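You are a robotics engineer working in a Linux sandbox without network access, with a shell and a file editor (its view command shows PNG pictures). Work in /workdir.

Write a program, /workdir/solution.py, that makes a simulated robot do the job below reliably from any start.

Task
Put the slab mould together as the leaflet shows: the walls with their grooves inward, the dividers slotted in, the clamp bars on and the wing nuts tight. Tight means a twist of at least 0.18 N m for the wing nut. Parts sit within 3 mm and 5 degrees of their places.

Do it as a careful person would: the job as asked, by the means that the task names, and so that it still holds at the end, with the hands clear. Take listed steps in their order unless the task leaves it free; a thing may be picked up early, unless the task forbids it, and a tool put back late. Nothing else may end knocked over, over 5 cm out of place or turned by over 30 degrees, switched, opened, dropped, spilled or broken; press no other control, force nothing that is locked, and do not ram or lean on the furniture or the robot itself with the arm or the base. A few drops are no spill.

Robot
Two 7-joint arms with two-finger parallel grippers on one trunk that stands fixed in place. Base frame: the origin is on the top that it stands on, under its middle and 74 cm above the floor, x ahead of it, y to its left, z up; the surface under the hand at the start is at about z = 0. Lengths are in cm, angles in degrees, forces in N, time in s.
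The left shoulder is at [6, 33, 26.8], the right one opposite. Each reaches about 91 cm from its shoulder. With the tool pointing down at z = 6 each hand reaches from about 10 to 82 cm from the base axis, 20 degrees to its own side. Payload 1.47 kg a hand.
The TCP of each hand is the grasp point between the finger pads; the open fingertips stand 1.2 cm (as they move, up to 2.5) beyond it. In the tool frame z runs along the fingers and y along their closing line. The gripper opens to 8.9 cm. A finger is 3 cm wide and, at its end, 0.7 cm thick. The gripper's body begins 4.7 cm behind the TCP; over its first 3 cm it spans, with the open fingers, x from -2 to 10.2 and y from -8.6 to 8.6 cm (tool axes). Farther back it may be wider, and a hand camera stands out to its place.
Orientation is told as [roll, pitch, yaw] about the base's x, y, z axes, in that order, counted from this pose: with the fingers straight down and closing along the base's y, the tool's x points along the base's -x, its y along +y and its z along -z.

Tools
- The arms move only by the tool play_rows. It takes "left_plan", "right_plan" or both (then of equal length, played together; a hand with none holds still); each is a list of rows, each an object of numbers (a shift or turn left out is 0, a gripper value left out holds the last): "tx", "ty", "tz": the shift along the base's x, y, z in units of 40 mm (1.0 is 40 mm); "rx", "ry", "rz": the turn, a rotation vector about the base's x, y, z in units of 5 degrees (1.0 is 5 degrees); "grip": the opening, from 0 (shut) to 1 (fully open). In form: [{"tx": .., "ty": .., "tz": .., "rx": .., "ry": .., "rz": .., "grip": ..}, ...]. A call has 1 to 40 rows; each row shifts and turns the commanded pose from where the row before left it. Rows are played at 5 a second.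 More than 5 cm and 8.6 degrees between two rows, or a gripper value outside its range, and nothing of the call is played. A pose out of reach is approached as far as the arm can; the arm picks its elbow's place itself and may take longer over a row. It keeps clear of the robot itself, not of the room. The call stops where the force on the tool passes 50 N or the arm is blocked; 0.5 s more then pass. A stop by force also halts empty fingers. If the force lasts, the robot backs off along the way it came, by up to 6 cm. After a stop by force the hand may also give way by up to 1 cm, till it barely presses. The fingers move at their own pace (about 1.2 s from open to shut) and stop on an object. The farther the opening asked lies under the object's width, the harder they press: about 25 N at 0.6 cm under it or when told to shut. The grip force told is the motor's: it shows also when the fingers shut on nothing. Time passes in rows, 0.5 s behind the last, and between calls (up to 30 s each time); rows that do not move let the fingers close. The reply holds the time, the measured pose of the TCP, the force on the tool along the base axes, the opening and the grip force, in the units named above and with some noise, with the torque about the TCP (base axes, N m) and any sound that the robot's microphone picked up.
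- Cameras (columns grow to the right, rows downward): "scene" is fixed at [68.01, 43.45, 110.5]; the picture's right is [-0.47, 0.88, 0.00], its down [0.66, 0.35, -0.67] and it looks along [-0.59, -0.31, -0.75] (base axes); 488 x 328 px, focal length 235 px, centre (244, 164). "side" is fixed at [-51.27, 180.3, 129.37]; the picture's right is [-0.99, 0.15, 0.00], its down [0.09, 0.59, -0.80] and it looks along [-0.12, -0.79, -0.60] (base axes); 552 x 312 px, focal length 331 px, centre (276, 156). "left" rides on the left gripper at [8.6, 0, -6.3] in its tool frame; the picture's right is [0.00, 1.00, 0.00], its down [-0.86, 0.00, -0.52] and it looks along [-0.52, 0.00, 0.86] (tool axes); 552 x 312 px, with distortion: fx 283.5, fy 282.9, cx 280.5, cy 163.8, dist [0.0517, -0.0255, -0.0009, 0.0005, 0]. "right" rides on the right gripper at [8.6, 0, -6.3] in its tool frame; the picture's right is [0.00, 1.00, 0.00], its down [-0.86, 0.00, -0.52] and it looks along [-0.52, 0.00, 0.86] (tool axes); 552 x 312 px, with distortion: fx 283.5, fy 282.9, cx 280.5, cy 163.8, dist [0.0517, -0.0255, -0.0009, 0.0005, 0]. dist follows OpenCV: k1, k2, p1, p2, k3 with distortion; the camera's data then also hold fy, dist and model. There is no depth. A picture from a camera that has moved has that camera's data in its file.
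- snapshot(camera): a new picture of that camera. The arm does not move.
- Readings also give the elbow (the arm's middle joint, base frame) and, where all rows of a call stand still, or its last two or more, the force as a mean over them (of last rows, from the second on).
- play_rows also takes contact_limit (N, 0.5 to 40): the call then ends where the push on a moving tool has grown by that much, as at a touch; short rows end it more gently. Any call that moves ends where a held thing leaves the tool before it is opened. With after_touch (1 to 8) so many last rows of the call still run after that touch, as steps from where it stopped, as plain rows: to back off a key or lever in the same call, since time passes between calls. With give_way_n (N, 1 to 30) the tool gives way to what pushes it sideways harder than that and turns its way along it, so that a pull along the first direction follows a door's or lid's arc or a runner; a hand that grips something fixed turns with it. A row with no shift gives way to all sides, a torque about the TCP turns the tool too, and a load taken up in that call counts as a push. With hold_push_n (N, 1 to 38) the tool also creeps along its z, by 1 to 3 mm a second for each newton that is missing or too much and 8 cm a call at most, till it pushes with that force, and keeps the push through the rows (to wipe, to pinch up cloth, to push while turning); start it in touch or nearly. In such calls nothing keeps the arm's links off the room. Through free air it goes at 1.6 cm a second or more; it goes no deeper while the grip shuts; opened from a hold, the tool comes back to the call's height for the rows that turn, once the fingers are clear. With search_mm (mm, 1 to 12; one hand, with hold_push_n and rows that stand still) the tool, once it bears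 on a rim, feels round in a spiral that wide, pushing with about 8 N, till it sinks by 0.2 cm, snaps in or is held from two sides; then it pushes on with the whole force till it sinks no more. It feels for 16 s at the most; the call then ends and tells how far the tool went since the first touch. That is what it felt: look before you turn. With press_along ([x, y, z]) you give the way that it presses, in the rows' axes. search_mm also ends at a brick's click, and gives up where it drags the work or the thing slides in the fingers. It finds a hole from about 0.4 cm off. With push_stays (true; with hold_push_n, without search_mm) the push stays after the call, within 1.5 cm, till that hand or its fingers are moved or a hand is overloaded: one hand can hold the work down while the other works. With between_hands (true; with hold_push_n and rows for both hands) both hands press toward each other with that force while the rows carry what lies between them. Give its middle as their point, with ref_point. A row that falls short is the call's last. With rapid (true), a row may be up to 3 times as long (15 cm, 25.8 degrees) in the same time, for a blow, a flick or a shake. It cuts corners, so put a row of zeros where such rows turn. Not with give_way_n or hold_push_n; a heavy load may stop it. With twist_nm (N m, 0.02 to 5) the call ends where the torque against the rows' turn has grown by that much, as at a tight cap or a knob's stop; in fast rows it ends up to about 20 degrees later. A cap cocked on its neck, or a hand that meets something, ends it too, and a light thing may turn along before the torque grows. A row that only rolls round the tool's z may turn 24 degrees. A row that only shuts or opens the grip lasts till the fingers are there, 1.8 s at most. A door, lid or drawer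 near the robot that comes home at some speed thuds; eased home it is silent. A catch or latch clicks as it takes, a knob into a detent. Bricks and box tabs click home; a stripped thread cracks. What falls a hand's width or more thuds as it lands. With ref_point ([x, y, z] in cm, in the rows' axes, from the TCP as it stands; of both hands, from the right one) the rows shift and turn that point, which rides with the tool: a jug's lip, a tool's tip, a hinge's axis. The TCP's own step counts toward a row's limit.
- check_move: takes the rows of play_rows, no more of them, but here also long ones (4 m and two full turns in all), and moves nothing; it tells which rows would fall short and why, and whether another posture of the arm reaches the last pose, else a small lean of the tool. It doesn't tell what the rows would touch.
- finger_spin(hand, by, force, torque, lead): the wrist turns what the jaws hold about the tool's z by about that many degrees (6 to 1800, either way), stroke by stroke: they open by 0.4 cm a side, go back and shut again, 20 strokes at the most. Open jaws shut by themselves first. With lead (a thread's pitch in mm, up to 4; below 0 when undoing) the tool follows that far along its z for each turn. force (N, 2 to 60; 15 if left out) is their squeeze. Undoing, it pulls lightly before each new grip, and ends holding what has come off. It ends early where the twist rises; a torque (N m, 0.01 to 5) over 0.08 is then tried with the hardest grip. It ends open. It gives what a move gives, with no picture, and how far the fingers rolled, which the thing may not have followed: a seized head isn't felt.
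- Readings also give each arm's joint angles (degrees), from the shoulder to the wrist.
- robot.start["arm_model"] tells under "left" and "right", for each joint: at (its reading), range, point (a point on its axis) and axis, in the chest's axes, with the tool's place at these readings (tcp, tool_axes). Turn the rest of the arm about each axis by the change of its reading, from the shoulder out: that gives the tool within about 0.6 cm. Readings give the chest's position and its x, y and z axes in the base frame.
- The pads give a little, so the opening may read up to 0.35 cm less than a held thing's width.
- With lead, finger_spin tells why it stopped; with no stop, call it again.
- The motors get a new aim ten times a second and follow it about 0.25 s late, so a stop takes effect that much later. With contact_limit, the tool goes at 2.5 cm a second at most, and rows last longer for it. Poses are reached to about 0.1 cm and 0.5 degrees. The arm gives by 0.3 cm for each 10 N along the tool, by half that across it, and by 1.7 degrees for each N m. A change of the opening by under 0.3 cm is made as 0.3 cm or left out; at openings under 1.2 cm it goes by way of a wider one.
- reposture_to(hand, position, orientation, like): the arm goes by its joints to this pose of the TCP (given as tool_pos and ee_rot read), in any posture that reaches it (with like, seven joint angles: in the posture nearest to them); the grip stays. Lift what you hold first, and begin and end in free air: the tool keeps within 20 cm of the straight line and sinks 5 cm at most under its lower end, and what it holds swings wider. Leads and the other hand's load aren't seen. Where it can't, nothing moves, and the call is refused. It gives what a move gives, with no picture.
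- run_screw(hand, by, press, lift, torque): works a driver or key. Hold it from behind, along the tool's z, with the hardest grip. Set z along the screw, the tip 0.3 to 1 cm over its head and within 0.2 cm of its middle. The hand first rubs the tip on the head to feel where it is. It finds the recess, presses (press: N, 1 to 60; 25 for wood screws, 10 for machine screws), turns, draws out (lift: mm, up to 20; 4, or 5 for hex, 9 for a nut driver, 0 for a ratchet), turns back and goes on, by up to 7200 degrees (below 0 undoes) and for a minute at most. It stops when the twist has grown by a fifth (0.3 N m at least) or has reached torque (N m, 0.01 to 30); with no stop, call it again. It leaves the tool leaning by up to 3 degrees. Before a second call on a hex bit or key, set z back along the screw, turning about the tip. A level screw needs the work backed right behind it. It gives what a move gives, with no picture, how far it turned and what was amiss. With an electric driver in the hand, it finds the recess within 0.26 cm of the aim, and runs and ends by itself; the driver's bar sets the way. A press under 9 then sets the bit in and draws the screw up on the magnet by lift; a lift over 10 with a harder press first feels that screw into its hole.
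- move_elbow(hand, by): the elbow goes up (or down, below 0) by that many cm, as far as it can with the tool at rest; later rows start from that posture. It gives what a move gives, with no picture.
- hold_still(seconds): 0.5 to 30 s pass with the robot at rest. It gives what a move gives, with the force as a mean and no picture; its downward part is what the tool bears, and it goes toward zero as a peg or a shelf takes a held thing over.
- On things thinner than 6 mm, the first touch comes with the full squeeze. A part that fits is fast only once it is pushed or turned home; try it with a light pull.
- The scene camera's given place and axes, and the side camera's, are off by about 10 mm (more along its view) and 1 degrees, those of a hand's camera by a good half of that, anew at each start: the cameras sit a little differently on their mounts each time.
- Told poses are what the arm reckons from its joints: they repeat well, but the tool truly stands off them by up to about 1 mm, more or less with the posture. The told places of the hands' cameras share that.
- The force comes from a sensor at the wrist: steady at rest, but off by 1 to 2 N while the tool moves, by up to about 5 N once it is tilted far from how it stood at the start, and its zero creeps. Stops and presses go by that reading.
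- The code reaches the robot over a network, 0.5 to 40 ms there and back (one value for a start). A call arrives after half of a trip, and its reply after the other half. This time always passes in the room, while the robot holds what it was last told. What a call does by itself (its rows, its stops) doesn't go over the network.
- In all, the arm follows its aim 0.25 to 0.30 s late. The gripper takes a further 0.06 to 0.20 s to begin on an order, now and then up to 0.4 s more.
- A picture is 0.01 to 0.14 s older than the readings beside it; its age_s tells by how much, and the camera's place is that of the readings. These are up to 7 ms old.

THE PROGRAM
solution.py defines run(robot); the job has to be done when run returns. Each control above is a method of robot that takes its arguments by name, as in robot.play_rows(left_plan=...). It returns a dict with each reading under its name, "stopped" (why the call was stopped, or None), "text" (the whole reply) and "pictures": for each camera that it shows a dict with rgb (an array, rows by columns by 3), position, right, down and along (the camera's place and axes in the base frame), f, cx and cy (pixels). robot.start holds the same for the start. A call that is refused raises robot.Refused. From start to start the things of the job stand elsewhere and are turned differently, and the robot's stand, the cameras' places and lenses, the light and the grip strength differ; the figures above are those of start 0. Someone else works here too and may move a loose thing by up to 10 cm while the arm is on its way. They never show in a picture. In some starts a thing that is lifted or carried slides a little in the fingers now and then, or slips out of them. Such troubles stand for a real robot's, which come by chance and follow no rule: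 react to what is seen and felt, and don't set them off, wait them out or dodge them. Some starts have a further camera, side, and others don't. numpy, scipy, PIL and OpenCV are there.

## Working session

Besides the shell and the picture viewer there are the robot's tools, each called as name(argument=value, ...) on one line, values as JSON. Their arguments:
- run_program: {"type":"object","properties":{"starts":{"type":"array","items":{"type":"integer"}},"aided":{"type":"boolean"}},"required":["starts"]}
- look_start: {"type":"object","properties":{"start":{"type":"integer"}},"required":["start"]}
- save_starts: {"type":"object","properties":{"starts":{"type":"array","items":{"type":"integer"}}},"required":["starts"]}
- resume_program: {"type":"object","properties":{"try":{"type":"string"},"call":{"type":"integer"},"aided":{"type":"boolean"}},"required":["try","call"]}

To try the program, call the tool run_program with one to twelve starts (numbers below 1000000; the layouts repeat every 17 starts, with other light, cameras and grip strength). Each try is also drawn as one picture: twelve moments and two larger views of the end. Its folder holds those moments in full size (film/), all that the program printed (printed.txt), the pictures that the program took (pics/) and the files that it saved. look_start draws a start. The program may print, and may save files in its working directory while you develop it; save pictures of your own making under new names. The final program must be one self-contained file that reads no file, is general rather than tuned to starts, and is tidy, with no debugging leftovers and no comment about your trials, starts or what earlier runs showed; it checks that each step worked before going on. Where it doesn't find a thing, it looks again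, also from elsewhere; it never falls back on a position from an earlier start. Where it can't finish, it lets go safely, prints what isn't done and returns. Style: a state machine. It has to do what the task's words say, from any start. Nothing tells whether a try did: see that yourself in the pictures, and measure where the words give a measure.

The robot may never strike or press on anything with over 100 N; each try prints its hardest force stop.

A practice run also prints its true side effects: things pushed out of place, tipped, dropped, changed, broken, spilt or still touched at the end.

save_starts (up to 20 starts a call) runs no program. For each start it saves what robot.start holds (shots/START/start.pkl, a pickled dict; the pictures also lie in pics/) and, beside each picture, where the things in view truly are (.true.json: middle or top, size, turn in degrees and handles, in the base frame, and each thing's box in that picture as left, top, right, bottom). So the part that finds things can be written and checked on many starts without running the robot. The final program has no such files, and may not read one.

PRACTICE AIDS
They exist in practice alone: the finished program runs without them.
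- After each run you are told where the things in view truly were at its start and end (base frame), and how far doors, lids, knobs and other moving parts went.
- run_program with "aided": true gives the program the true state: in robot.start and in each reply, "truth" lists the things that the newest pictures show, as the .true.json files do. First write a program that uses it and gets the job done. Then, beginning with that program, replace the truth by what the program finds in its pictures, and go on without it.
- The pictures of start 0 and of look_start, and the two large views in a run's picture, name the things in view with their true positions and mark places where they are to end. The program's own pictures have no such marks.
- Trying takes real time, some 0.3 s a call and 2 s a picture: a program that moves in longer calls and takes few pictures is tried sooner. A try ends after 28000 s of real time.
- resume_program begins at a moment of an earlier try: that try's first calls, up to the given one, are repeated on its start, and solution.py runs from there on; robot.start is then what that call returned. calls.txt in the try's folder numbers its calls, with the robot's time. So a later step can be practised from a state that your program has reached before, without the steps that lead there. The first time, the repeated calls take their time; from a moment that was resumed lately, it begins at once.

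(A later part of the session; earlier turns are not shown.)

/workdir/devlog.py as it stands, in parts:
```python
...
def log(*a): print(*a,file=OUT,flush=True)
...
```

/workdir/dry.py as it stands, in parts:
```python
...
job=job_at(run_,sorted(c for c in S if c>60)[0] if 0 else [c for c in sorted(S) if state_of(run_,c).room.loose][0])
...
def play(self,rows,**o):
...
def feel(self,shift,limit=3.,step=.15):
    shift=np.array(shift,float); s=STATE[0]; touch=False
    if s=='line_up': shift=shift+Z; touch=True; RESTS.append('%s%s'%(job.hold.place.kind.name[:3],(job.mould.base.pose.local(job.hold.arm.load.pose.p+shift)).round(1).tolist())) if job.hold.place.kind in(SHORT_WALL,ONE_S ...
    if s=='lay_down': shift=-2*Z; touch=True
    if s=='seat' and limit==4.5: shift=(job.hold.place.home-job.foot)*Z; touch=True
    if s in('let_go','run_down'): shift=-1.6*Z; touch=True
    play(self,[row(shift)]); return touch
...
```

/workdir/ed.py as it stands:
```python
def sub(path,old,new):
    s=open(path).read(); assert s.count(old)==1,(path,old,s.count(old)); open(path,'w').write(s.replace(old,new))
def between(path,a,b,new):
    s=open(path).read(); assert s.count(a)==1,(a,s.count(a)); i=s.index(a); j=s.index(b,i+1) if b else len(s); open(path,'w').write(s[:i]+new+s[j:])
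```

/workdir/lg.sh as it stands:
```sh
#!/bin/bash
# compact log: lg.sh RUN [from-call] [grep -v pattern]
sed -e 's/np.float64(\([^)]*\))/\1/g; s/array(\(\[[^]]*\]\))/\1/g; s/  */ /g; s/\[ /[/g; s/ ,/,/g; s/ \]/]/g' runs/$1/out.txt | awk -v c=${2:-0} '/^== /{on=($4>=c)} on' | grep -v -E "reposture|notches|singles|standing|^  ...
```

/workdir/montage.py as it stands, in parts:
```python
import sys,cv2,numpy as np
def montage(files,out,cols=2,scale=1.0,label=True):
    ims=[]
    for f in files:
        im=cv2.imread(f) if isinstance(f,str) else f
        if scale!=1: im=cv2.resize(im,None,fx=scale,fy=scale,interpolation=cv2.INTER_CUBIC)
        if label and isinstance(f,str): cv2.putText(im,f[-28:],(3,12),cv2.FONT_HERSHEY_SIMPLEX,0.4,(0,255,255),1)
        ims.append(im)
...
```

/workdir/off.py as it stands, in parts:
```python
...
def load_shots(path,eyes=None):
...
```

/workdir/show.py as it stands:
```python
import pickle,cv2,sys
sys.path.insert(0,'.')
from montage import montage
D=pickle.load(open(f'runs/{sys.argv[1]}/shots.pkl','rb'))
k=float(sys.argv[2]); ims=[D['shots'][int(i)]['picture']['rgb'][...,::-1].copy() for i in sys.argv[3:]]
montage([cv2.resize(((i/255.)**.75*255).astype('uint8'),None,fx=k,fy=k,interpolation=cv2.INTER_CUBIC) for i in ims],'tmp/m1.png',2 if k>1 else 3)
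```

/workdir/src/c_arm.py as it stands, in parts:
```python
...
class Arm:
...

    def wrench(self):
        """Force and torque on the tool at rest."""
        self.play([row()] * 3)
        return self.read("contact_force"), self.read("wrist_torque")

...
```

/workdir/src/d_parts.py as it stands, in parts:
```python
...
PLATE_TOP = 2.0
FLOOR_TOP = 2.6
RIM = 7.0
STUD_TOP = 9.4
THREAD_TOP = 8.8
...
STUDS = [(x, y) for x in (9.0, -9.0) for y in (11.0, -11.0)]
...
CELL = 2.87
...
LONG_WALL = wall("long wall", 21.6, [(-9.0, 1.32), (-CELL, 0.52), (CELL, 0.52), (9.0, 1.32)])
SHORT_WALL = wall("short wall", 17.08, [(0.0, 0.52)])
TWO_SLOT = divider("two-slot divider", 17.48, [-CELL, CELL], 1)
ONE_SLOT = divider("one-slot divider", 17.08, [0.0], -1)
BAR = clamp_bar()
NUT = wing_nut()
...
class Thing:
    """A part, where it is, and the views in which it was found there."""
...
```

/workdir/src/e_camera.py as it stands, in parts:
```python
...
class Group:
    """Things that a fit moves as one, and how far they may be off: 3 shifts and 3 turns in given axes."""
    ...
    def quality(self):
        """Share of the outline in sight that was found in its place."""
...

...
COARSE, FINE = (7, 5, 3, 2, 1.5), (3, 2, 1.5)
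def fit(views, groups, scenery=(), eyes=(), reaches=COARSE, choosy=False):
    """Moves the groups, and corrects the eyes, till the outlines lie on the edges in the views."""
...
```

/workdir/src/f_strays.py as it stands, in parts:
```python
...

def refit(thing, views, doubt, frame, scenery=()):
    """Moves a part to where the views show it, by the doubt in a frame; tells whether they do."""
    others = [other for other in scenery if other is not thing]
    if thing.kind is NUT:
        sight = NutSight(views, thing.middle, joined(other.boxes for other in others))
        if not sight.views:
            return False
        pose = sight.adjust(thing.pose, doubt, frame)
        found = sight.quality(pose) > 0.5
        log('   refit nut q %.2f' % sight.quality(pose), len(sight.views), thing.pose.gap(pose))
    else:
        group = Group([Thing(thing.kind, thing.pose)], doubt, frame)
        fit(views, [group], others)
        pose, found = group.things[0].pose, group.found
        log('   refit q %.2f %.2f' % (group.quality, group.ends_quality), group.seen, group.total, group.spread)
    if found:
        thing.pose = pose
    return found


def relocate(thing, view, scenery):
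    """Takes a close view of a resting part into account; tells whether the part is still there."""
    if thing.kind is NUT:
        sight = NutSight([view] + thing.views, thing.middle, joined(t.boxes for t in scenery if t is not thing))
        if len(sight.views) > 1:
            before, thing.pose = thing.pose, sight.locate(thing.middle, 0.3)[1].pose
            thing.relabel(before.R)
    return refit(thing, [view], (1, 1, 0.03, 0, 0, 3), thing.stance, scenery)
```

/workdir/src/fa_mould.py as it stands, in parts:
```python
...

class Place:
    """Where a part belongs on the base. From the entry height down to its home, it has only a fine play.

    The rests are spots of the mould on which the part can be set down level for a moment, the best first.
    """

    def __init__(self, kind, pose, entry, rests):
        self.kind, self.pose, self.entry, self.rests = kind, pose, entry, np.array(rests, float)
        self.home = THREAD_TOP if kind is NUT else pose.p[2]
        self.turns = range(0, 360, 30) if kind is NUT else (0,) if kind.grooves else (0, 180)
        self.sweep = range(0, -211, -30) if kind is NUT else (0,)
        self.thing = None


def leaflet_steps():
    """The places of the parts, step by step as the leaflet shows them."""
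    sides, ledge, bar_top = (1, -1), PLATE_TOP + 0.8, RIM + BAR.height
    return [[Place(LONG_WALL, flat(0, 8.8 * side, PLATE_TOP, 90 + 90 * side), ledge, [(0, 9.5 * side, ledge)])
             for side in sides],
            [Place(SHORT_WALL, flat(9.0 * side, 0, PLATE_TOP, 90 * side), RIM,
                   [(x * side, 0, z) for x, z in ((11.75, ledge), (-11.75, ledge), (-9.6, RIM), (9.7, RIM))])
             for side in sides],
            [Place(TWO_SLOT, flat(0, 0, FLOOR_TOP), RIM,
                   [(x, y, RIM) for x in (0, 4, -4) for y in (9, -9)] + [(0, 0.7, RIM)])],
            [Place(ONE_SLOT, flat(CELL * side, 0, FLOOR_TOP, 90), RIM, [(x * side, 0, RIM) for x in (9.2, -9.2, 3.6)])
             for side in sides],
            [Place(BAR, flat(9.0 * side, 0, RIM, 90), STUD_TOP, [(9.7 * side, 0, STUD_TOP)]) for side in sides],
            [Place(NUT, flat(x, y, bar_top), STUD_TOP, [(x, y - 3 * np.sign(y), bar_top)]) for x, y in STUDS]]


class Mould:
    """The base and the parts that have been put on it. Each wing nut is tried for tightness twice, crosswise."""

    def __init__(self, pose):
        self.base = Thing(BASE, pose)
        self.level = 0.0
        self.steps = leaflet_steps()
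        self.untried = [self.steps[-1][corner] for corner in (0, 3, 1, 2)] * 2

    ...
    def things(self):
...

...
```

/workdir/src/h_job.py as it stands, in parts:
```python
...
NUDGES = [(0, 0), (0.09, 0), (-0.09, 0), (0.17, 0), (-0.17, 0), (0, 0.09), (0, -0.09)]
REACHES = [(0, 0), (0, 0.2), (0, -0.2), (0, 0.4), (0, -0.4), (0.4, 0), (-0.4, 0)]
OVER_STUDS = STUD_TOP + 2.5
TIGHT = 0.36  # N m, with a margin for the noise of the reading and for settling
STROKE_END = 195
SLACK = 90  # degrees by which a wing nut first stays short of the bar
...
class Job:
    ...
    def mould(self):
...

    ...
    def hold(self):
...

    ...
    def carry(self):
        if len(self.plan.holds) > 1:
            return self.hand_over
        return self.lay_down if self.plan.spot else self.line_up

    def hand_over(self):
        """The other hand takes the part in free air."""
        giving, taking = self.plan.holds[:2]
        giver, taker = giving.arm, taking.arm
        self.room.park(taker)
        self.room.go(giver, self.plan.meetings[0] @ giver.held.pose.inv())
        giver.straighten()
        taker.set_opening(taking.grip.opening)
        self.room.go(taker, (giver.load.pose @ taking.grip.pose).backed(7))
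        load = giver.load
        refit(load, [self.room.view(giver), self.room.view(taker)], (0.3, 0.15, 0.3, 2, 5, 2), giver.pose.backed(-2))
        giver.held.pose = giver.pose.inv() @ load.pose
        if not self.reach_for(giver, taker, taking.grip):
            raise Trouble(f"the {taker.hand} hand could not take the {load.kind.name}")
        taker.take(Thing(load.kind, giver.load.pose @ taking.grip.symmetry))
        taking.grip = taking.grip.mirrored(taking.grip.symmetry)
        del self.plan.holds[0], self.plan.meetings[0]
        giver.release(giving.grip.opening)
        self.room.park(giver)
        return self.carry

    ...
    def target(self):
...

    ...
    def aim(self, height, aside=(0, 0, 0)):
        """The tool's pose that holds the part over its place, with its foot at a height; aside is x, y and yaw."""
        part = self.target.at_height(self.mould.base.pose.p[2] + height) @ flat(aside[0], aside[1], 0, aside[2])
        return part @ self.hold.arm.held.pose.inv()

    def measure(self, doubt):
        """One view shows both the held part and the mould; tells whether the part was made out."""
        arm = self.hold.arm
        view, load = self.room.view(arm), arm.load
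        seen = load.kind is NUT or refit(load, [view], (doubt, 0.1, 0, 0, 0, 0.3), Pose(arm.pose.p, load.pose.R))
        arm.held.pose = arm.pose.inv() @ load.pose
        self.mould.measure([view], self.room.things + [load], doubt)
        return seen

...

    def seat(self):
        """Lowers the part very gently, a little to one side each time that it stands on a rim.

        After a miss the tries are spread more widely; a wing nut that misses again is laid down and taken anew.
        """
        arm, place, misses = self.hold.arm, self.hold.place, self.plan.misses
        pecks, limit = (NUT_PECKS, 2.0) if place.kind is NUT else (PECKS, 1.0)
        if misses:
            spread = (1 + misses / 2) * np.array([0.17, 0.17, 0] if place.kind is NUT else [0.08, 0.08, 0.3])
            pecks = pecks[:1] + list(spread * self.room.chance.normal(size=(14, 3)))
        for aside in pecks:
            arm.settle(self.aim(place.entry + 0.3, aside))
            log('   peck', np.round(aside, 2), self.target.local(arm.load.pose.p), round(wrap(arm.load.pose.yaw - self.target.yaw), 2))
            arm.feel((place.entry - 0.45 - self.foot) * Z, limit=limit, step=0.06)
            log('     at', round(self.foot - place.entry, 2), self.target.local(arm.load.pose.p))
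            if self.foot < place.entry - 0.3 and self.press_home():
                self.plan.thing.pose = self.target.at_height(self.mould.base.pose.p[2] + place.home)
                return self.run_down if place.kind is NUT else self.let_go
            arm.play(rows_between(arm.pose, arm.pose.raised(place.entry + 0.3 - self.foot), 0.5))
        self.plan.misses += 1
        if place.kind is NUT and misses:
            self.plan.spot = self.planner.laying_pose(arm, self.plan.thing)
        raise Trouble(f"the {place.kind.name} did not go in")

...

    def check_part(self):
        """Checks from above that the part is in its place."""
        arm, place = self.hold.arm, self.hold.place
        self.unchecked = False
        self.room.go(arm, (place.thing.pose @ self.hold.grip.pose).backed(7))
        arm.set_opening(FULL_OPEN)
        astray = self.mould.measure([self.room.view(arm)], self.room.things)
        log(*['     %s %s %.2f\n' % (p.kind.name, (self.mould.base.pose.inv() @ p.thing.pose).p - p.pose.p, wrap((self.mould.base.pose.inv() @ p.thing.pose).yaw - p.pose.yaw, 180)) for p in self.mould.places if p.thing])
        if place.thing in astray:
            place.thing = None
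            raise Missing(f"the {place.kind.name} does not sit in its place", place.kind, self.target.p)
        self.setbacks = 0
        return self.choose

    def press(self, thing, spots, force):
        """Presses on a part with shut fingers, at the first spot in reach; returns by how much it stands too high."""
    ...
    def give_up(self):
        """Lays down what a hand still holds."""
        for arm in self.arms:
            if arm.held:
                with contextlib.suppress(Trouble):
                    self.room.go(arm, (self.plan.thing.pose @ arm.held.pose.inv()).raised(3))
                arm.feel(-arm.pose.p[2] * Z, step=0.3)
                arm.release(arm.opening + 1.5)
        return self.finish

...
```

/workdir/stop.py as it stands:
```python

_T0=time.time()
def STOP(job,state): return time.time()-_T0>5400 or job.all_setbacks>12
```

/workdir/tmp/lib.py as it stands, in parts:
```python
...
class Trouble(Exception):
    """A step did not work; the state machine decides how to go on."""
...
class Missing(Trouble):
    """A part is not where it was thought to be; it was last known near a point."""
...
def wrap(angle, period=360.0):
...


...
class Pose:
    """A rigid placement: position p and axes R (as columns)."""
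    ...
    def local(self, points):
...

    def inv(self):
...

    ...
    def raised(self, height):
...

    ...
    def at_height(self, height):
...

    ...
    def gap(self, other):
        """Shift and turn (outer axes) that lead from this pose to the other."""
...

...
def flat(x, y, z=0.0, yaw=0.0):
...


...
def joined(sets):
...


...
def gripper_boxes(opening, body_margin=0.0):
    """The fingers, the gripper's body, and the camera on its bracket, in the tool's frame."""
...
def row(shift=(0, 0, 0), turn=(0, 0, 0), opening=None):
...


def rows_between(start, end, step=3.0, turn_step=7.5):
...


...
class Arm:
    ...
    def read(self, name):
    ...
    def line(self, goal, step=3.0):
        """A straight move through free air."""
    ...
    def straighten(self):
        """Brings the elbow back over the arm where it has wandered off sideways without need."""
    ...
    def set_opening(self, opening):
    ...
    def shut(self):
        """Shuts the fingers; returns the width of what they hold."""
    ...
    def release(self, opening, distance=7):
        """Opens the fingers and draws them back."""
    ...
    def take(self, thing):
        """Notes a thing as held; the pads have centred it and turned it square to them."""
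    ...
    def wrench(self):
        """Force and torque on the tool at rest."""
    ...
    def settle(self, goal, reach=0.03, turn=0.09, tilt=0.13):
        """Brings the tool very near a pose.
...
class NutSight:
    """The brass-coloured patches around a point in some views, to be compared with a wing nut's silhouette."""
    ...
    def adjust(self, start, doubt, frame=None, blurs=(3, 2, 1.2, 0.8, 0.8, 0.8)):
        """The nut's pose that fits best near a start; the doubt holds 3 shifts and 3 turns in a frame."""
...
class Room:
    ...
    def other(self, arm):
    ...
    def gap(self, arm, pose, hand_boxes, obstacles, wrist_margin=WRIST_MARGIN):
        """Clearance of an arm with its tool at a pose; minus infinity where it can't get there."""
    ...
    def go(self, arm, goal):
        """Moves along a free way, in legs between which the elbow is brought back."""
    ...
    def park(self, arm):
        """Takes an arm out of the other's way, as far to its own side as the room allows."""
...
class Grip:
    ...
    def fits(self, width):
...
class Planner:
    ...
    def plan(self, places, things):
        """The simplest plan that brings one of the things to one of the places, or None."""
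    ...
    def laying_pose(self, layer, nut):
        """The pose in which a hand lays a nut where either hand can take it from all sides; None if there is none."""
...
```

```bash
cd /workdir && cat > e1.py <<'E'
from ed import *
between('src/f_strays.py','''def refit(''','''def relocate''','''def refit(thing, views, doubt, frame, scenery=()):
    """Moves a part to where the views show it, by the doubt in a frame; tells whether they do.

    The end of a long part has several edges, so other places along its length are tried too; they must fit clearly better.
    """
    others = [other for other in scenery if other is not thing]
    if thing.kind is NUT:
        sight = NutSight(views, thing.middle, joined(other.boxes for other in others))
        if not sight.views:
            return False
        pose = sight.adjust(thing.pose, doubt, frame)
        found = sight.quality(pose) > 0.5
        log('   refit nut q %.2f' % sight.quality(pose), len(sight.views), thing.pose.gap(pose))
    else:
        count, trials = min(4, int(10 * doubt[0])), []
        for shift in 0.2 * np.arange(-count, count + 1):
            group = Group([Thing(thing.kind, thing.pose @ Pose(shift * X))], doubt, frame)
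            fit(views, [group], others, reaches=COARSE[bool(shift):])
            trials.append((group.quality + group.ends_quality - 0.25 * bool(shift), group))
        group = max(trials, key=lambda trial: trial[0])[1]
        pose, found = group.things[0].pose, group.found
        log('   refit q %.2f %.2f' % (group.quality, group.ends_quality), group.seen, thing.pose.local(pose.p), group.total, group.spread)
    if found:
        thing.pose = pose
    return found


''')
between('src/fa_mould.py','''class Place:''','''class Mould:''','''class Place:
    """Where a part belongs on the base. From the entry height down to its home, it has only a fine play.

    The rests are spots (x, y, z, turn) of the mould on which the part can stand level for a moment, the best first.
    """

    def __init__(self, kind, pose, entry, rests):
        self.kind, self.pose, self.entry, self.rests = kind, pose, entry, rests
        self.home = THREAD_TOP if kind is NUT else pose.p[2]
        self.turns = range(0, 360, 30) if kind is NUT else (0,) if kind.grooves else (0, 180)
        self.sweep = range(0, -211, -30) if kind is NUT else (0,)
        self.thing = None


def leaflet_steps():
    """The places of the parts, step by step as the leaflet shows them."""
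    sides, bar_top = (1, -1), RIM + BAR.height
    return [[Place(LONG_WALL, flat(0, 8.8 * side, PLATE_TOP, 90 + 90 * side), PLATE_TOP + 0.8,
                   [(0, y * side, FLOOR_TOP, 0) for y in (5, 0, 7)]) for side in sides],
            [Place(SHORT_WALL, flat(9.0 * side, 0, PLATE_TOP, 90 * side), RIM,
                   [(0.8 * side, 0, FLOOR_TOP, turn) for turn in (45, -45, 90, -90)] + [(9.7 * side, 0, RIM, 0)])
             for side in sides],
            [Place(TWO_SLOT, flat(0, 0, FLOOR_TOP), RIM,
                   [(x, y, RIM, 0) for x in (0, 4, -4) for y in (9, -9)] + [(0, 0, FLOOR_TOP, 45)])],
            [Place(ONE_SLOT, flat(CELL * side, 0, FLOOR_TOP, 90), RIM,
                   [(x * side, 0, RIM, 0) for x in (9.2, -9.2)] + [(0, y, RIM, 0) for y in (4.4, -4.4)]) for side in sides],
            [Place(BAR, flat(9.0 * side, 0, RIM, 90), STUD_TOP, [(x * side, 0, RIM, 0) for x in (5.75, 0, -5.75, 5.75)])
             for side in sides],
            [Place(NUT, flat(x, y, bar_top), STUD_TOP, [(x, y - 3 * np.sign(y), bar_top, 0)]) for x, y in STUDS]]


''')
between('src/h_job.py','''    def measure(self, doubt):''','''    def seat(self):''','''    def rest(self):
        """The first rest on which the hand can set its part down, as the part's pose there."""
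        arm, base = self.hold.arm, self.mould.base.pose
        hand, obstacles = gripper_boxes(self.hold.grip.width + LOOSENED), self.room.obstacles(arm)
        rests = [flat(*base((x, y, z)), self.target.yaw + turn) for x, y, z, turn in self.hold.place.rests]
        return next((rest for rest in rests if all(self.room.gap(arm, via @ self.hold.grip.pose, hand, obstacles, 8) > 0.25
                                                   for via in (rest, rest.at_height(OVER_STUDS)))), rests[-1])

    def set_level(self):
        """Sets the part down on a rest for a moment, which tells its height in the fingers.

        If it has slid, or has not gone in before, the fingers let it stand level there and take it anew.
        """
        arm, grip, kind = self.hold.arm, self.hold.grip, self.hold.place.kind
        self.room.park(self.room.other(arm))
        self.room.go(arm, self.rest().at_height(OVER_STUDS) @ grip.pose)
        arm.straighten()
        self.mould.measure([self.room.view(arm)], self.room.things + [arm.load])
        rest = self.rest()
        self.room.go(arm, rest.at_height(OVER_STUDS) @ grip.pose)
        arm.line(rest.raised(2.8) @ grip.pose)
        touched = arm.feel(-3.8 * Z, limit=3 if kind is NUT else 6, step=0.12)
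        excess = arm.load.pose.p[2] - rest.p[2]
        log('  rest', touched, self.mould.base.pose.local(rest.p), round(excess, 3), arm.wrench())
        if not touched or excess > 2.5:
            raise Trouble(f"the {kind.name} did not meet the mould as it should")
        standing = flat(*arm.load.pose.p[:2], rest.p[2], arm.load.pose.yaw)
        if abs(excess) > (0.3 if kind is NUT else 0.15) or self.plan.misses:
            arm.set_opening(grip.width + LOOSENED)
            arm.feel((standing @ grip.pose).p - arm.pose.p)
            log('  anew', arm.pose.gap(standing @ grip.pose))
            if not grip.fits(arm.shut()):
                arm.release(grip.opening)
                raise Missing(f"the fingers lost the {kind.name} on the mould", kind, rest.p)
        arm.take(Thing(kind, standing))
        arm.line(arm.pose.raised(OVER_STUDS - rest.p[2]))
        return self.line_up

    def line_up(self):
        """Brings the part just over its place, by views that show both."""
        arm, place = self.hold.arm, self.hold.place
        self.room.go(arm, self.aim(OVER_STUDS))
        arm.straighten()
        self.measure(0.5)
        arm.line(self.aim(place.entry + 0.8))
        for _ in range(2):
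            arm.settle(self.aim(place.entry + 0.5))
            self.measure(0.09)
            log('  line up', arm.pose.gap(self.aim(place.entry + 0.5)))
        return self.seat

    def measure(self, doubt):
        """One view tells where the held part lies lengthwise in the fingers, and where the mould is."""
        arm = self.hold.arm
        view, load = self.room.view(arm), arm.load
        if load.kind is not NUT:
            refit(load, [view], (doubt, 0.1, 0, 0, 0, 0.3), Pose(arm.pose.p, load.pose.R))
        arm.held.pose = arm.pose.inv() @ load.pose
        self.mould.measure([view], self.room.things + [load], 2 * doubt)

''')
sub('src/h_job.py','return self.lay_down if self.plan.spot else self.line_up','return self.lay_down if self.plan.spot else self.set_level')
sub('src/h_job.py','''OVER_STUDS = STUD_TOP + 2.5
''','''OVER_STUDS = STUD_TOP + 2.5
LOOSENED = 0.9
''')
between('src/h_job.py','''        for aside in pecks:
            arm.settle''','''    def check_part''','''        jams = 0
        for aside in pecks:
            arm.settle(self.aim(place.entry + 0.3, aside))
            log('   peck', np.round(aside, 2), self.target.local(arm.load.pose.p), round(wrap(arm.load.pose.yaw - self.target.yaw), 2))
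            arm.feel((place.entry - 0.45 - self.foot) * Z, limit=limit, step=0.06)
            log('     at', round(self.foot - place.entry, 2), self.target.local(arm.load.pose.p))
            if self.foot < place.entry - 0.3:
                if self.press_home():
                    self.plan.thing.pose = self.target.at_height(self.mould.base.pose.p[2] + place.home)
                    return self.run_down if place.kind is NUT else self.let_go
                jams += 1
            arm.play(rows_between(arm.pose, arm.pose.raised(place.entry + 0.3 - self.foot), 0.5))
            if jams > (place.kind is NUT):
                break
        self.plan.misses += 1
        if place.kind is NUT and misses:
            self.plan.spot = self.planner.laying_pose(arm, self.plan.thing)
        raise Trouble(f"the {place.kind.name} did not go in")

    def press_home(self):
        """Slides the part down in its guides, with a nudge where it catches; tells whether it is far enough in."""
        arm, place = self.hold.arm, self.hold.place
        axes, last = self.target.R[:, :2], np.zeros(2)
        for nudge in np.array(NUDGES):
            if nudge.any():
                arm.play([row(0.25 * Z), row(axes @ (nudge - last))])
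                last = nudge
            arm.feel((place.home - 0.3 - self.foot) * Z, limit=4.5)
            log('   pressed', nudge, round(self.foot - place.home, 2), [w @ self.target.R for w in arm.wrench()])
            if self.foot < place.home + 0.15:
                return True
        arm.play([row(-axes @ last)])
        return self.foot < place.home + 0.25 * (place.entry - place.home)

    def let_go(self):
        """Lets go of the part, and presses both its ends down."""
        arm, place, grip = self.hold.arm, self.hold.place, self.hold.grip
        place.thing, self.unchecked = Thing(place.kind, self.target), True
        arm.set_opening(grip.opening)
        arm.line(arm.pose.raised(5))
        far = -np.sign(grip.pose.p[0]) * place.kind.length * np.array([0.3, 0.15, 0])
        excess = [self.press(place.thing, spots, 12) for spots in (far, -far)]
        if abs(excess[0]) > 0.3:
            excess[0] = self.press(place.thing, far, 12)
        if np.abs(excess).max() > 0.3:
            place.thing, self.unchecked = None, False
            raise Missing(f"the {place.kind.name} is not down in its place", place.kind, self.target.p)
        return self.check_part

''')
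E
python e1.py; ./build.sh devlog.py stop.py exp5.py; cat dryall.sh dry.py | head -150
```

```text
#!/bin/bash
cd /workdir; L=${@:-$(seq 0 16)}
export OMP_NUM_THREADS=1 OPENBLAS_NUM_THREADS=1
echo $L | tr ' ' '\n' | xargs -P2 -I{} sh -c 'python dry.py {} > tmp/dry{}.txt 2>&1'
for n in $L; do grep -v "put together" tmp/dry$n.txt | tail -12 | cut -c1-260; done
"""offline dry run: python dry.py RUN [v]"""
from off import *
import off
run_=sys.argv[1]; run_=run_ if '_' in run_ else ('015_start2' if run_=='2' else glob.glob(f'runs/02[23]_start{run_}')[0][5:]); verbose=len(sys.argv)>2
S=pickle.load(open(f'runs/{run_}/states.pkl','rb'))
job=job_at(run_,sorted(c for c in S if c>60)[0] if 0 else [c for c in sorted(S) if state_of(run_,c).room.loose][0])
off.log=(lambda *a: print(*a)) if verbose else (lambda *a: None)
off.said=lambda t:''
for a in job.arms: a.link.reading.setdefault('text',''); a.link.reading['text']=''
STATE=['']; ROWS=[0]; WORST={}
def play(self,rows,**o):
    pose=self.pose; op=None
    for r in rows:
        pose=Pose(pose.p+4*np.array([r['tx'],r['ty'],r['tz']]),spin(5*np.array([r['rx'],r['ry'],r['rz']]))@pose.R)
        if 'grip' in r: op=r['grip']*FULL_OPEN
    ROWS[0]+=len(rows)
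    j=self.chain.solve(pose,True)
    if j is None or self.chain.margin(j)<0: print('   UNREACHABLE',STATE[0],self.hand,pose.p,j)
    if j is None: return 'blocked'
    if op==0: op=WIDTH[0]
    put(self,pose,op); return None
WIDTH=[0]; RESTS=[]
Arm.play=play; Arm.reposture=lambda s,g: put(s,g); Arm.straighten=lambda s:None
Arm.wrench=lambda s:[]; Arm.settle=lambda s,g,**k: put(s,g); Arm.twist=lambda s,n: 0 if n==2 else 1
Room.view=lambda s,a: None; off.relocate=lambda *a:True; off.refit=lambda *a,**k:True
Mould.measure=lambda *a,**k: []
Job.measure=lambda *a:True
def feel(self,shift,limit=3.,step=.15):
    shift=np.array(shift,float); s=STATE[0]; touch=False
    if s=='line_up': shift=shift+Z; touch=True; RESTS.append('%s%s'%(job.hold.place.kind.name[:3],(job.mould.base.pose.local(job.hold.arm.load.pose.p+shift)).round(1).tolist())) if job.hold.place.kind in(SHORT_WALL,ONE_SLOT,TWO_SLOT) else 0
    if s=='lay_down': shift=-2*Z; touch=True
    if s=='seat' and limit==4.5: shift=(job.hold.place.home-job.foot)*Z; touch=True
    if s in('let_go','run_down'): shift=-1.6*Z; touch=True
    play(self,[row(shift)]); return touch
Arm.feel=feel
def search_near(self):
    kind,pt=self.sought
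    if self.plan and self.plan.spot: t=Thing(kind,Pose(self.plan.spot(2.37*Z)+.6*Z,spin(np.random.uniform(0,360)*Z)@spin(115*X)).backed(1.05)); self.room.loose.append(t); self.stray=t; self.plan=None; return self.choose
    print('   LOST',kind.name,pt); return None
Job.search_near=search_near
def search_wide(self): print('   NOT FOUND',self.mould.open_places()[0].kind.name); self.mould.open_places()[0].thing=Thing(self.mould.open_places()[0].kind,self.mould.target(self.mould.open_places()[0])); return self.choose
Job.search_wide=search_wide
_tn=Job.turn_nut
def tn(self,a,s,**k):
    _tn(self,a,s,**k); return STATE[0]=='tighten'
Job.turn_nut=tn
np.random.seed(0); state=job.make_room; t0=time.time(); out=[]
while state:
    STATE[0]=n=state.__name__; t1=time.time()
    if job.plan: WIDTH[0]=job.plan.holds[1 if n=='hand_over' else 0].grip.width if n!='let_go' else 0
    if n=='make_room': WIDTH[0]=RAIL_WIDTH; b0=job.mould.base.pose.p
    if n=='tighten': WIDTH[0]=.37; job.arms[0].link.reading.update(left_wrist_torque=[0,0,1],right_wrist_torque=[0,0,1])
    if verbose: print('==',n)
    try: state=state()
    except Trouble as t: print('   in',n,job.plan and (job.plan.thing.kind.name,job.plan.thing.middle),end=' '); state=job.setback(state,t)
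    if n=='make_room' and (b0!=job.mould.base.pose.p).any(): out.append('slide%s'%(job.mould.base.pose.p-b0).round(1))
    if time.time()-t1>20: print('   SLOW',n,round(time.time()-t1))
    if n=='choose' and state and state.__name__=='hover':
        p=job.plan; out.append(p.thing.kind.name[:3]+':'+''.join(h.arm.hand[0] for h in p.holds)+('*' if p.spot else '')+'%.0f'%sum(h.cost for h in p.holds))
    if job.all_setbacks>5: break
print(run_,' '.join(out),'rows',ROWS[0],'cpu',round(time.time()-t0)); print('      ',*RESTS)
```

```bash
cd /workdir && cat > e1.py <<'E'
from ed import *
sub('src/fa_mould.py','[(x, y, RIM, 0) for x in (0, 4, -4) for y in (9, -9)]','[(x, y, RIM, 0) for x in (0, 4, -4) for y in (8.9, -8.9)]')
sub('src/fa_mould.py','''[(x * side, 0, RIM, 0) for x in (9.2, -9.2)] + [(0, y, RIM, 0) for y in (4.4, -4.4)]) for side in sides],''',
 '''[(x * side, y, RIM, 0) for x in (5.7, 0, -5.7) for y in (4.4, -4.4)] + [(9 * side, 0, RIM, 0)])
             for side in sides],''')
between('src/h_job.py','''    def rest(self):''','''        touched = arm.feel(-3.8''','''    def rest(self):
        """The first rest on which the hand can set its part down, as the part's pose there."""
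        arm, base = self.hold.arm, self.mould.base.pose
        hand, obstacles = gripper_boxes(self.hold.grip.width + LOOSENED), self.room.obstacles(arm)
        rests = [flat(*base((x, y, z)), self.target.yaw + turn) for x, y, z, turn in self.hold.place.rests]
        return next((rest for rest in rests if all(self.room.gap(arm, arm.holding(via), hand, obstacles, 8) > 0.25
                                                   for via in (rest, rest.at_height(OVER_STUDS)))), rests[-1])

    def set_level(self):
        """Sets the part down on a rest for a moment, which tells its height in the fingers.

        If it has slid, or has not gone in before, the fingers let it stand level there and take it anew.
        """
        arm, grip, kind = self.hold.arm, self.hold.grip, self.hold.place.kind
        self.room.park(self.room.other(arm))
        self.room.go(arm, arm.holding(self.rest().at_height(OVER_STUDS)))
        arm.straighten()
        self.mould.measure([self.room.view(arm)], self.room.things + [arm.load])
        rest = self.rest()
        self.room.go(arm, arm.holding(rest.at_height(OVER_STUDS)))
        arm.line(arm.holding(rest.raised(2.8)))
''')
between('src/h_job.py','''        self.measure(0.5)
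''','''    def seat(self):''','''        arm.line(self.aim(place.entry + 0.8))
        seen = False
        for _ in range(2):
            arm.settle(self.aim(place.entry + 0.5))
            seen = self.measure(0.09 if seen else 0.5)
            log('  line up', arm.pose.gap(self.aim(place.entry + 0.5)))
        return self.seat

    def measure(self, doubt):
        """One view shows both the held part and the mould; tells whether the part was made out."""
        arm = self.hold.arm
        view, load = self.room.view(arm), arm.load
        seen = load.kind is NUT or refit(load, [view], (doubt, 0.1, 0, 0, 0, 0.3), Pose(arm.pose.p, load.pose.R))
        arm.held.pose = arm.pose.inv() @ load.pose
        self.mould.measure([view], self.room.things + [load], 2 * doubt)
        return seen

''')
sub('src/h_job.py','''        return part @ self.hold.arm.held.pose.inv()
''','''        return self.hold.arm.holding(part)
''')
sub('src/h_job.py','self.room.go(giver, self.plan.meetings[0] @ giver.held.pose.inv())','self.room.go(giver, giver.holding(self.plan.meetings[0]))')
sub('src/h_job.py','self.room.go(arm, (self.plan.thing.pose @ arm.held.pose.inv()).raised(3))','self.room.go(arm, arm.holding(self.plan.thing.pose.raised(3)))')
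sub('src/c_arm.py','''    def wrench(self):''','''    def holding(self, pose):
        """The tool's pose that brings the held part to a pose."""
        return pose @ self.held.pose.inv()

    def wrench(self):''')
sub('src/h_job.py','''        jams = 0
''','')
sub('src/h_job.py','''            if self.foot < place.entry - 0.3:
                if self.press_home():
                    self.plan.thing.pose = self.target.at_height(self.mould.base.pose.p[2] + place.home)
                    return self.run_down if place.kind is NUT else self.let_go
                jams += 1
''','''            entered = self.foot < place.entry - 0.3
            if entered and self.press_home():
                self.plan.thing.pose = self.target.at_height(self.mould.base.pose.p[2] + place.home)
                return self.run_down if place.kind is NUT else self.let_go
''')
sub('src/h_job.py','''            if jams > (place.kind is NUT):
''','''            if entered:
''')
sub('dry.py',"if s=='line_up': shift=shift+Z; touch=True; RESTS.append('%s%s'%(job.hold.place.kind.name[:3],(job.mould.base.pose.local(job.hold.arm.load.pose.p+shift)).round(1).tolist())) if job.hold.place.kind in(SHORT_WALL,ONE_SLOT,TWO_SLOT) else 0",
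"if s=='set_level': shift=shift+Z; touch=True; R=[flat(*job.mould.base.pose(r[:3]),job.target.yaw+r[3]) for r in job.hold.place.rests]; L=job.hold.arm.load.pose; RESTS.append('%s%d/%d'%(job.hold.place.kind.name[:3],np.argmin([np.linalg.norm((r.p-L.p)[:2])+abs(wrap(r.yaw-L.yaw))-1e-3*i for i,r in enumerate(R)]),len(R)-1)) if job.hold.place.kind is not NUT else 0")
E
python e1.py; ./build.sh devlog.py stop.py exp5.py; timeout 570 ./dryall.sh 0 1 7 9 11 13 16 2
```

```text
022_start0 lon:r0 lon:l0 sho:r0 sho:r2 two:l0 one:l0 one:l0 cla:r0 cla:r0 win:lr2 win:r*2 win:rl1 win:r*0 win:rl1 win:l*1 win:lr2 rows 4577 cpu 69
       lon0/2 lon0/2 sho0/4 sho0/4 two0/6 one0/6 one0/6 cla3/3 cla3/3
022_start1 lon:r0 lon:r0 sho:r0 sho:r0 two:r0 one:r0 one:r3 cla:rlr6 cla:rlr12 win:lr0 win:lr1 win:lr4 win:r*1 win:lr2 rows 4120 cpu 80
       lon0/2 lon0/2 sho0/4 sho0/4 two0/6 one0/6 one0/6 cla3/3 cla3/3
   SLOW choose 54
022_start7 slide[ 4.  0. -0.] lon:r1 lon:r5 sho:l1 sho:r1 two:r1 one:r1 one:r1 cla:r1 cla:rlr6 win:r0 win:rl5 win:lr7 win:r*5 win:lr2 rows 3916 cpu 102
       lon0/2 lon0/2 sho2/4 sho0/4 two0/6 one0/6 one0/6 cla3/3 cla3/3
023_start9 lon:r0 lon:r1 sho:r0 sho:r1 two:l0 one:r0 one:r1 cla:r0 cla:r1 win:lr2 win:lr5 win:lr2 win:l*3 win:lr2 rows 4332 cpu 64
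       lon0/2 lon0/2 sho0/4 sho0/4 two0/6 one0/6 one0/6 cla3/3 cla3/3
023_start11 lon:r1 lon:r2 sho:l0 sho:r1 two:r1 one:r1 one:r1 cla:r0 cla:r1 win:lr6 win:r*1 win:lr2 win:l*1 win:lr1 win:l*2 win:lr5 rows 4280 cpu 72
       lon0/2 lon0/2 sho0/4 sho0/4 two0/6 one0/6 one0/6 cla3/3 cla3/3
   SLOW choose 29
023_start13 slide[ 4.  -0.1  0. ] lon:l1 lon:l4 sho:l1 sho:l1 two:r1 one:r1 one:l1 cla:r0 cla:rl8 win:lr2 win:l*2 win:rl1 win:l*6 win:rl2 win:l*1 win:rl4 rows 4605 cpu 123
       lon0/2 lon0/2 sho0/4 sho0/4 two5/6 one0/6 one0/6 cla3/3 cla3/3
   NOT FOUND one-slot divider
023_start16 lon:r1 lon:r7 sho:l1 sho:r1 two:r1 one:r1 cla:r1 cla:rlr6 win:lr2 win:r*3 win:lr1 win:r*5 win:lr2 win:l*1 win:lr3 rows 4352 cpu 67
       lon0/2 lon0/2 sho0/4 sho0/4 two0/6 one0/6 cla3/3 cla3/3
015_start2 lon:r0 lon:r1 sho:r0 sho:l0 two:l0 one:l0 one:l0 cla:r0 cla:r0 win:lr6 win:lr2 win:l*2 win:lr1 win:l*6 win:lr1 rows 4543 cpu 62
       lon0/2 lon0/2 sho1/4 sho0/4 two0/6 one0/6 one0/6 cla3/3 cla3/3
```

```bash
cd /workdir && cat > e1.py <<'E'
from ed import *
sub('src/fa_mould.py','''                   [(0.8 * side, 0, FLOOR_TOP, turn) for turn in (45, -45, 90, -90)] + [(9.7 * side, 0, RIM, 0)])
             for side in sides],''','''                   [(0.8 * side, 0, FLOOR_TOP, turn) for turn in (45, -45, 90, -90)]) for side in sides],''')
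sub('src/fa_mould.py',''' + [(0, 0, FLOOR_TOP, 45)])],''',''' + [(0, 0, FLOOR_TOP, turn) for turn in (45, -45)])],''')
sub('src/fa_mould.py',''' for y in (4.4, -4.4)] + [(9 * side, 0, RIM, 0)])
             for side in sides],''',''' for y in (4.4, -4.4)]) for side in sides],''')
sub('src/fa_mould.py','''for x in (5.75, 0, -5.75, 5.75)])''','''for x in (5.75, 0, -5.75)])''')
between('src/h_job.py','''        return next((rest for rest in rests''','''    def set_level''','''        return max(rests, key=lambda rest: min(0.25, *(self.room.gap(arm, arm.holding(via), hand, obstacles, 8)
                                                       for via in (rest, rest.at_height(OVER_STUDS)))))

''')
E
python e1.py; ./build.sh devlog.py stop.py exp5.py; timeout 570 ./dryall.sh 3 4 5 6 8 10 12 14 15;  W=230 ./lg.sh 029_start49 | awk '/slipped/{on=1} on' | head -20
```

```text
022_start3 lon:r0 lon:r1 sho:r0 sho:l0 two:l0 one:l0 one:l0 cla:r0 cla:r0 win:lr3 win:lr2 win:l*4 win:lr1 win:l*1 win:lr1 rows 4381 cpu 69
       lon0/2 lon0/2 sho1/3 sho0/3 two0/7 one0/5 one0/5 cla0/2 cla0/2
   NOT FOUND wing nut
022_start4 lon:r0 lon:r1 sho:r0 sho:r1 two:l0 one:r1 one:r1 cla:r0 cla:r1 win:rl2 win:rl1 win:r*2 win:rl1 rows 4105 cpu 68
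       lon0/2 lon0/2 sho0/3 sho0/3 two1/7 one0/5 one0/5 cla0/2 cla0/2
   NOT FOUND wing nut
022_start5 lon:r0 lon:r1 sho:r0 sho:r1 two:l0 one:r1 one:r1 cla:r0 cla:r1 win:rl3 win:rl2 win:lr4 rows 3934 cpu 47
       lon0/2 lon0/2 sho0/3 sho0/3 two1/7 one0/5 one0/5 cla0/2 cla0/2
022_start6 lon:r0 lon:r1 sho:r0 sho:l0 two:l0 one:l0 one:l0 cla:r0 cla:r0 win:rl4 win:rl2 win:lr2 win:l*7 win:lr1 rows 4120 cpu 49
       lon0/2 lon0/2 sho1/3 sho0/3 two0/7 one0/5 one0/5 cla0/2 cla0/2
022_start8 lon:r0 lon:r1 sho:r1 sho:r1 two:l0 one:r1 one:r1 cla:r0 cla:r1 win:rl1 win:lr4 win:l*6 win:rl0 win:l*4 win:lr6 rows 4549 cpu 62
       lon0/2 lon0/2 sho0/3 sho0/3 two1/7 one0/5 one0/5 cla0/2 cla0/2
023_start10 lon:r0 lon:r1 sho:r0 sho:r1 two:l0 one:r1 one:r1 cla:r0 cla:r1 win:rl1 win:lr3 win:r*2 win:rl1 win:l*4 win:lr5 rows 4383 cpu 68
       lon0/2 lon0/2 sho0/3 sho0/3 two1/7 one0/5 one0/5 cla0/2 cla0/2
023_start12 lon:r0 lon:r1 sho:r0 sho:r1 two:l0 one:r1 one:r1 cla:r0 cla:r4 win:rl2 win:lr3 win:lr4 win:l*2 win:lr4 rows 4514 cpu 49
       lon0/2 lon0/2 sho0/3 sho0/3 two1/7 one0/5 one0/5 cla0/2 cla1/2
023_start14 lon:r0 lon:l1 sho:l0 sho:l1 two:l1 one:l0 one:l1 cla:l0 cla:l1 win:lr2 win:lr2 win:l*2 win:lr1 win:l*6 win:rl2 rows 4320 cpu 51
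       lon0/2 lon0/2 sho0/3 sho0/3 two0/7 one0/5 one0/5 cla0/2 cla0/2
023_start15 lon:r0 lon:r1 sho:r0 sho:l0 two:l0 one:l0 one:l0 cla:r0 cla:r0 win:lr1 win:lr3 win:l*4 win:lr1 win:l*1 win:lr1 rows 4041 cpu 62
       lon0/2 lon0/2 sho0/3 sho0/3 two0/7 one0/5 one0/5 cla0/2 cla0/2
 TROUBLE the long wall slipped out of the right hand
 from [45.8 26.6 16. 108.6 -10.3 46.8 -113.9] goal [33.03 14.41 12.67] [60.452 21.068 0. 106.626 -0.577 53.087 -120.468]
 at right [33.07 14.45 12.66] [-0.9 0. 1.3] [44.8 22.1 17.5 106.3 -8.6 53.6 -115.] F [0.1 -0.2 0.2] T [0.03 0.02 -0.01] w 0.0 20.0
 stopped in row 3 (right hand): the held thing left the tool; the commanded pose is now the measured one
== search_near call 134 real 364 clock 291.6 shot 33
 stray 0.77 q 0.00 0.50 gap -1.27 False False [34.414 19.403 3.328] [0.005 -0.022 -1.] [1. 1. 1. 15. 6. 4.]
 stray 0.73 q 0.74 0.15 gap 0.04 False True [34.581 11.964 1.345] [0.001 -0.933 0.359] [0.019 0.006 0.005 0.127 0.047 0.063]
 stray 0.73 q 0.75 0.15 gap 0.04 False True [34.59 11.965 1.344] [0.001 -0.933 0.36] [0.019 0.006 0.005 0.128 0.047 0.063]
 stray 0.61 q 0.18 0.24 gap -0.89 False False [31.873 23.538 4.021] [0.039 0.048 -0.998] [0.009 0.033 0.013 0.794 0.111 0.078]
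 stray 0.52 q 0.29 0.33 gap -1.24 False False [31.608 29.117 3.134] [0.052 0.057 0.997] [0.051 0.218 0.183 1.417 1.524 2.114]
 stray 0.48 q 0.43 0.06 gap -3.48 False False [28.931 40.742 -1.773] [-0.001 -0.81 -0.587] [0.98 0.484 0.226 12.861 1.245 0.085]
 find long wall [33.07 14.45 2.] []
 stray 0.86 q 0.00 0.50 gap -1.21 False False [34.41 19.471 3.246] [0.005 -0.029 -1.] [1. 1. 1. 15. 6. 4.]
 stray 0.77 q 0.72 0.23 gap 0.03 False True [34.596 11.948 1.301] [0.001 -0.934 0.358] [0.009 0.005 0.004 0.091 0.036 0.049]
 stray 0.77 q 0.72 0.22 gap 0.02 False True [34.594 11.948 1.301] [0.001 -0.934 0.357] [0.009 0.005 0.004 0.091 0.036 0.049]
 stray 0.67 q 0.17 0.09 gap -2.07 False False [32.103 23.903 3.617] [-0.187 -0.008 -0.982] [0.014 0.029 0.016 0.566 0.115 0.108]
 stray 0.60 q 0.07 0.04 gap -1.61 False False [31.757 26.748 1.662] [0.054 -0.955 0.29] [0.092 0.121 0.043 4.273 0.465 0.645]
 stray 0.45 q 0.32 0.15 gap -0.16 False True [39.213 29.549 8.271] [0.011 0.047 0.999] [0.015 0.02 0.005 0.446 0.042 0.034]
 find long wall [33.07 14.45 2.] []
== choose call 192 real 479 clock 427.5 shot 45
```

```bash
cd /workdir && W=200 ./lg.sh 029_start49 192 | grep -v -E "stray 0.[0-5]|way |peck|  at|mould q|q 0.[0-4]" | head -48; python - <<'E'
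exec(open('off.py').read())
V,eyes,arms,D=load_shots('runs/029_start49/shots.pkl')
for i in (33,34,35,36,len(V)-1):
    print(i,[(t['name'],t['centre'],t['yaw'],t['tilt'],t['foot_top_z']) for t in V[i].truth if 'wall' in t['name'] or 'holder' in t['name']])
E
python show.py 029_start49 1 33 34 35 36
```

```text
== choose call 192 real 479 clock 427.5 shot 45
 plan long wall [34.449 19.386 3.271] [('right', [1.6, -0., 4.825], [0., 0., -1.], 0.1, [0., -8.8, 2.], 0)] [] None
== hover call 192 real 479 clock 427.5 shot 45
 refit q 1.00 0.98 [197. 52.] [-0.033 -0.046 -0.022 0. -0. 0.074] [0.006 0.003 0.01 0. 0. 0.022]
 relocated [34.481 19.433 3.249] [0.032 0.047 -0.022] [-0. 0. 0.074]
== pick_up call 195 real 492 clock 447.3 shot 46
 down False ([0.061, 0.029, 0.044], [-0.061, -0.216, -0.077])
 gripped 1.2 1.2 ([0.071, 0.009, 0.024], [0.035, -0.014, 0.223])
== line_up call 201 real 501 clock 456.8 shot 46
 refit q 0.82 0.85 [78. 18.] [0.08 -0.039 -0. -0. 0. 0.066] [0.004 0.005 0. 0. 0. 0.049]
 rest True [0. -9.5 2.8] -0.013 ([-0.4, -0.1, 0.], [0.02, -0.06, 0.01])
 refit q 1.00 0.95 [78. 19.] [-0.015 -0.031 0. -0. -0. 0.192] [0.003 0.005 0. 0. 0. 0.048]
 line up ([-0.023, -0.007, -0.042], [0.006, -0.1, -0.221])
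 refit q 0.98 0.95 [78. 20.] [0.032 -0.019 0. -0. -0. -0.013] [0.003 0.005 0. 0. 0. 0.048]
 line up ([-0.031, -0.045, -0.028], [0.006, -0.1, -0.009])
== seat call 228 real 544 clock 492.1 shot 49
 at -0.42 [0.004 -0.003 0.378]
 pressed [0. 0.] -0.01 [[-0.451, 0.829, 0.6], [-0.084, 0.095, -0.05]]
== let_go call 233 real 554 clock 500.4 shot 49
 press long wall [-6.484 -0.004 7.473] 0.076 [-0.2 0. 0.3]
== check_part call 239 real 562 clock 510.1 shot 49
 long wall [-0.009 0.011 -0.] -0.08
== choose call 242 real 565 clock 513.6 shot 50
== search_wide call 242 real 565 clock 513.6 shot 50
 find long wall [35.6 -3.2 2.] [([34.595, 11.814, 1.797], [-0.002, -0.821, -0.571])]
== choose call 250 real 585 clock 529.0 shot 53
== search_near call 250 real 591 clock 529.0 shot 53
 stray 0.72 q 0.70 0.19 gap 0.04 False True [34.655 11.975 1.377] [0. -0.932 0.362] [0.018 0.006 0.005 0.132 0.048 0.063]
 stray 0.72 q 0.70 0.19 gap 0.04 False True [34.653 11.975 1.378] [0. -0.933 0.361] [0.018 0.006 0.005 0.133 0.048 0.063]
 stray 0.72 q 0.70 0.19 gap 0.04 False True [34.652 11.975 1.377] [0. -0.932 0.361] [0.018 0.006 0.005 0.133 0.048 0.063]
 find long wall [34.595 11.814 2.] []
 stray 0.75 q 0.67 0.19 gap 0.05 False True [34.367 11.951 1.312] [0.005 -0.933 0.359] [0.017 0.006 0.005 0.11 0.048 0.059]
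 stray 0.75 q 0.67 0.18 gap 0.04 False True [34.365 11.951 1.311] [0.006 -0.934 0.359] [0.017 0.006 0.005 0.109 0.049 0.059]
 find long wall [34.595 11.814 2.] []
== choose call 297 real 684 clock 649.3 shot 63
== search_wide call 297 real 684 clock 649.3 shot 63
 find long wall [35.6 -3.2 2.] [([34.634, 11.82, 1.795], [0., -0.819, 0.574])]
== choose call 305 real 706 clock 677.5 shot 66
== search_near call 305 real 710 clock 677.5 shot 66
 stray 0.72 q 0.72 0.20 gap 0.03 False True [34.662 11.964 1.369] [0. -0.933 0.36] [0.018 0.007 0.005 0.137 0.047 0.063]
 stray 0.72 q 0.72 0.19 gap 0.03 False True [34.662 11.964 1.369] [0. -0.933 0.361] [0.018 0.007 0.005 0.137 0.047 0.064]
 stray 0.72 q 0.72 0.18 gap 0.03 False True [34.658 11.964 1.37] [0. -0.933 0.361] [0.018 0.007 0.005 0.137 0.047 0.064]
 find long wall [34.634 11.82 2.] []
 stray 0.75 q 0.71 0.17 gap 0.04 False True [34.416 11.952 1.325] [0.003 -0.933 0.359] [0.019 0.006 0.005 0.105 0.047 0.055]
 stray 0.75 q 0.71 0.16 gap 0.04 False True [34.424 11.952 1.326] [0.004 -0.933 0.359] [0.018 0.006 0.005 0.105 0.047 0.056]
 find long wall [34.634 11.82 2.] []
== choose call 351 real 802 clock 796.3 shot 76
== search_wide call 351 real 802 clock 796.3 shot 76
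33 [('long wall', [34.4, 19.3, 3.3], -179.0, 0, [0.8, 5.8]), ('short wall', [34.2, 29.3, 3.3], -179.0, 0, [0.8, 5.8]), ('long wall', [34.6, 11.7, 1.8], -178.0, 125, [-0.1, 3.8]), ('short wall', [34.3, 24.3, 3.3], -179.0, 0, [0.8, 5.8]), ('parts holder', [31.4, 21.8, 1.0], -89.0, 0, [0.0, 2.0])]
34 [('long wall', [34.4, 19.3, 3.3], -179.0, 0, [0.8, 5.8]), ('short wall', [34.2, 29.3, 3.3], -179.0, 0, [0.8, 5.8]), ('long wall', [34.6, 11.7, 1.8], -178.0, 125, [-0.1, 3.8]), ('short wall', [34.3, 24.3, 3.3], -179.0, 0, [0.8, 5.8]), ('parts holder', [31.4, 21.8, 1.0], -89.0, 0, [0.0, 2.0])]
35 [('long wall', [34.4, 19.3, 3.3], -179.0, 0, [0.8, 5.8]), ('short wall', [34.2, 29.3, 3.3], -179.0, 0, [0.8, 5.8]), ('long wall', [34.6, 11.7, 1.8], -178.0, 125, [-0.1, 3.8]), ('short wall', [34.3, 24.3, 3.3], -179.0, 0, [0.8, 5.8]), ('parts holder', [31.4, 21.8, 1.0], -89.0, 0, [0.0, 2.0])]
36 [('long wall', [34.4, 19.3, 3.3], -179.0, 0, [0.8, 5.8]), ('short wall', [34.2, 29.3, 3.3], -179.0, 0, [0.8, 5.8]), ('long wall', [34.6, 11.7, 1.8], -178.0, 125, [-0.1, 3.8]), ('short wall', [34.3, 24.3, 3.3], -179.0, 0, [0.8, 5.8]), ('parts holder', [31.4, 21.8, 1.0], -89.0, 0, [0.0, 2.0])]
156 [('long wall', [40.0, -2.7, 4.5], 93.0, 0, [2.0, 7.0]), ('short wall', [34.2, 29.3, 3.3], -179.0, 0, [0.8, 5.8]), ('long wall', [34.6, 11.7, 1.8], -178.0, 125, [-0.1, 3.8]), ('short wall', [34.3, 24.3, 3.3], -179.0, 0, [0.8, 5.8]), ('parts holder', [30.5, -29.8, 1.0], -88.0, 0, [0.0, 2.0]), ('parts holder', [31.4, 21.8, 1.0], -89.0, 0, [0.0, 2.0])]
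```

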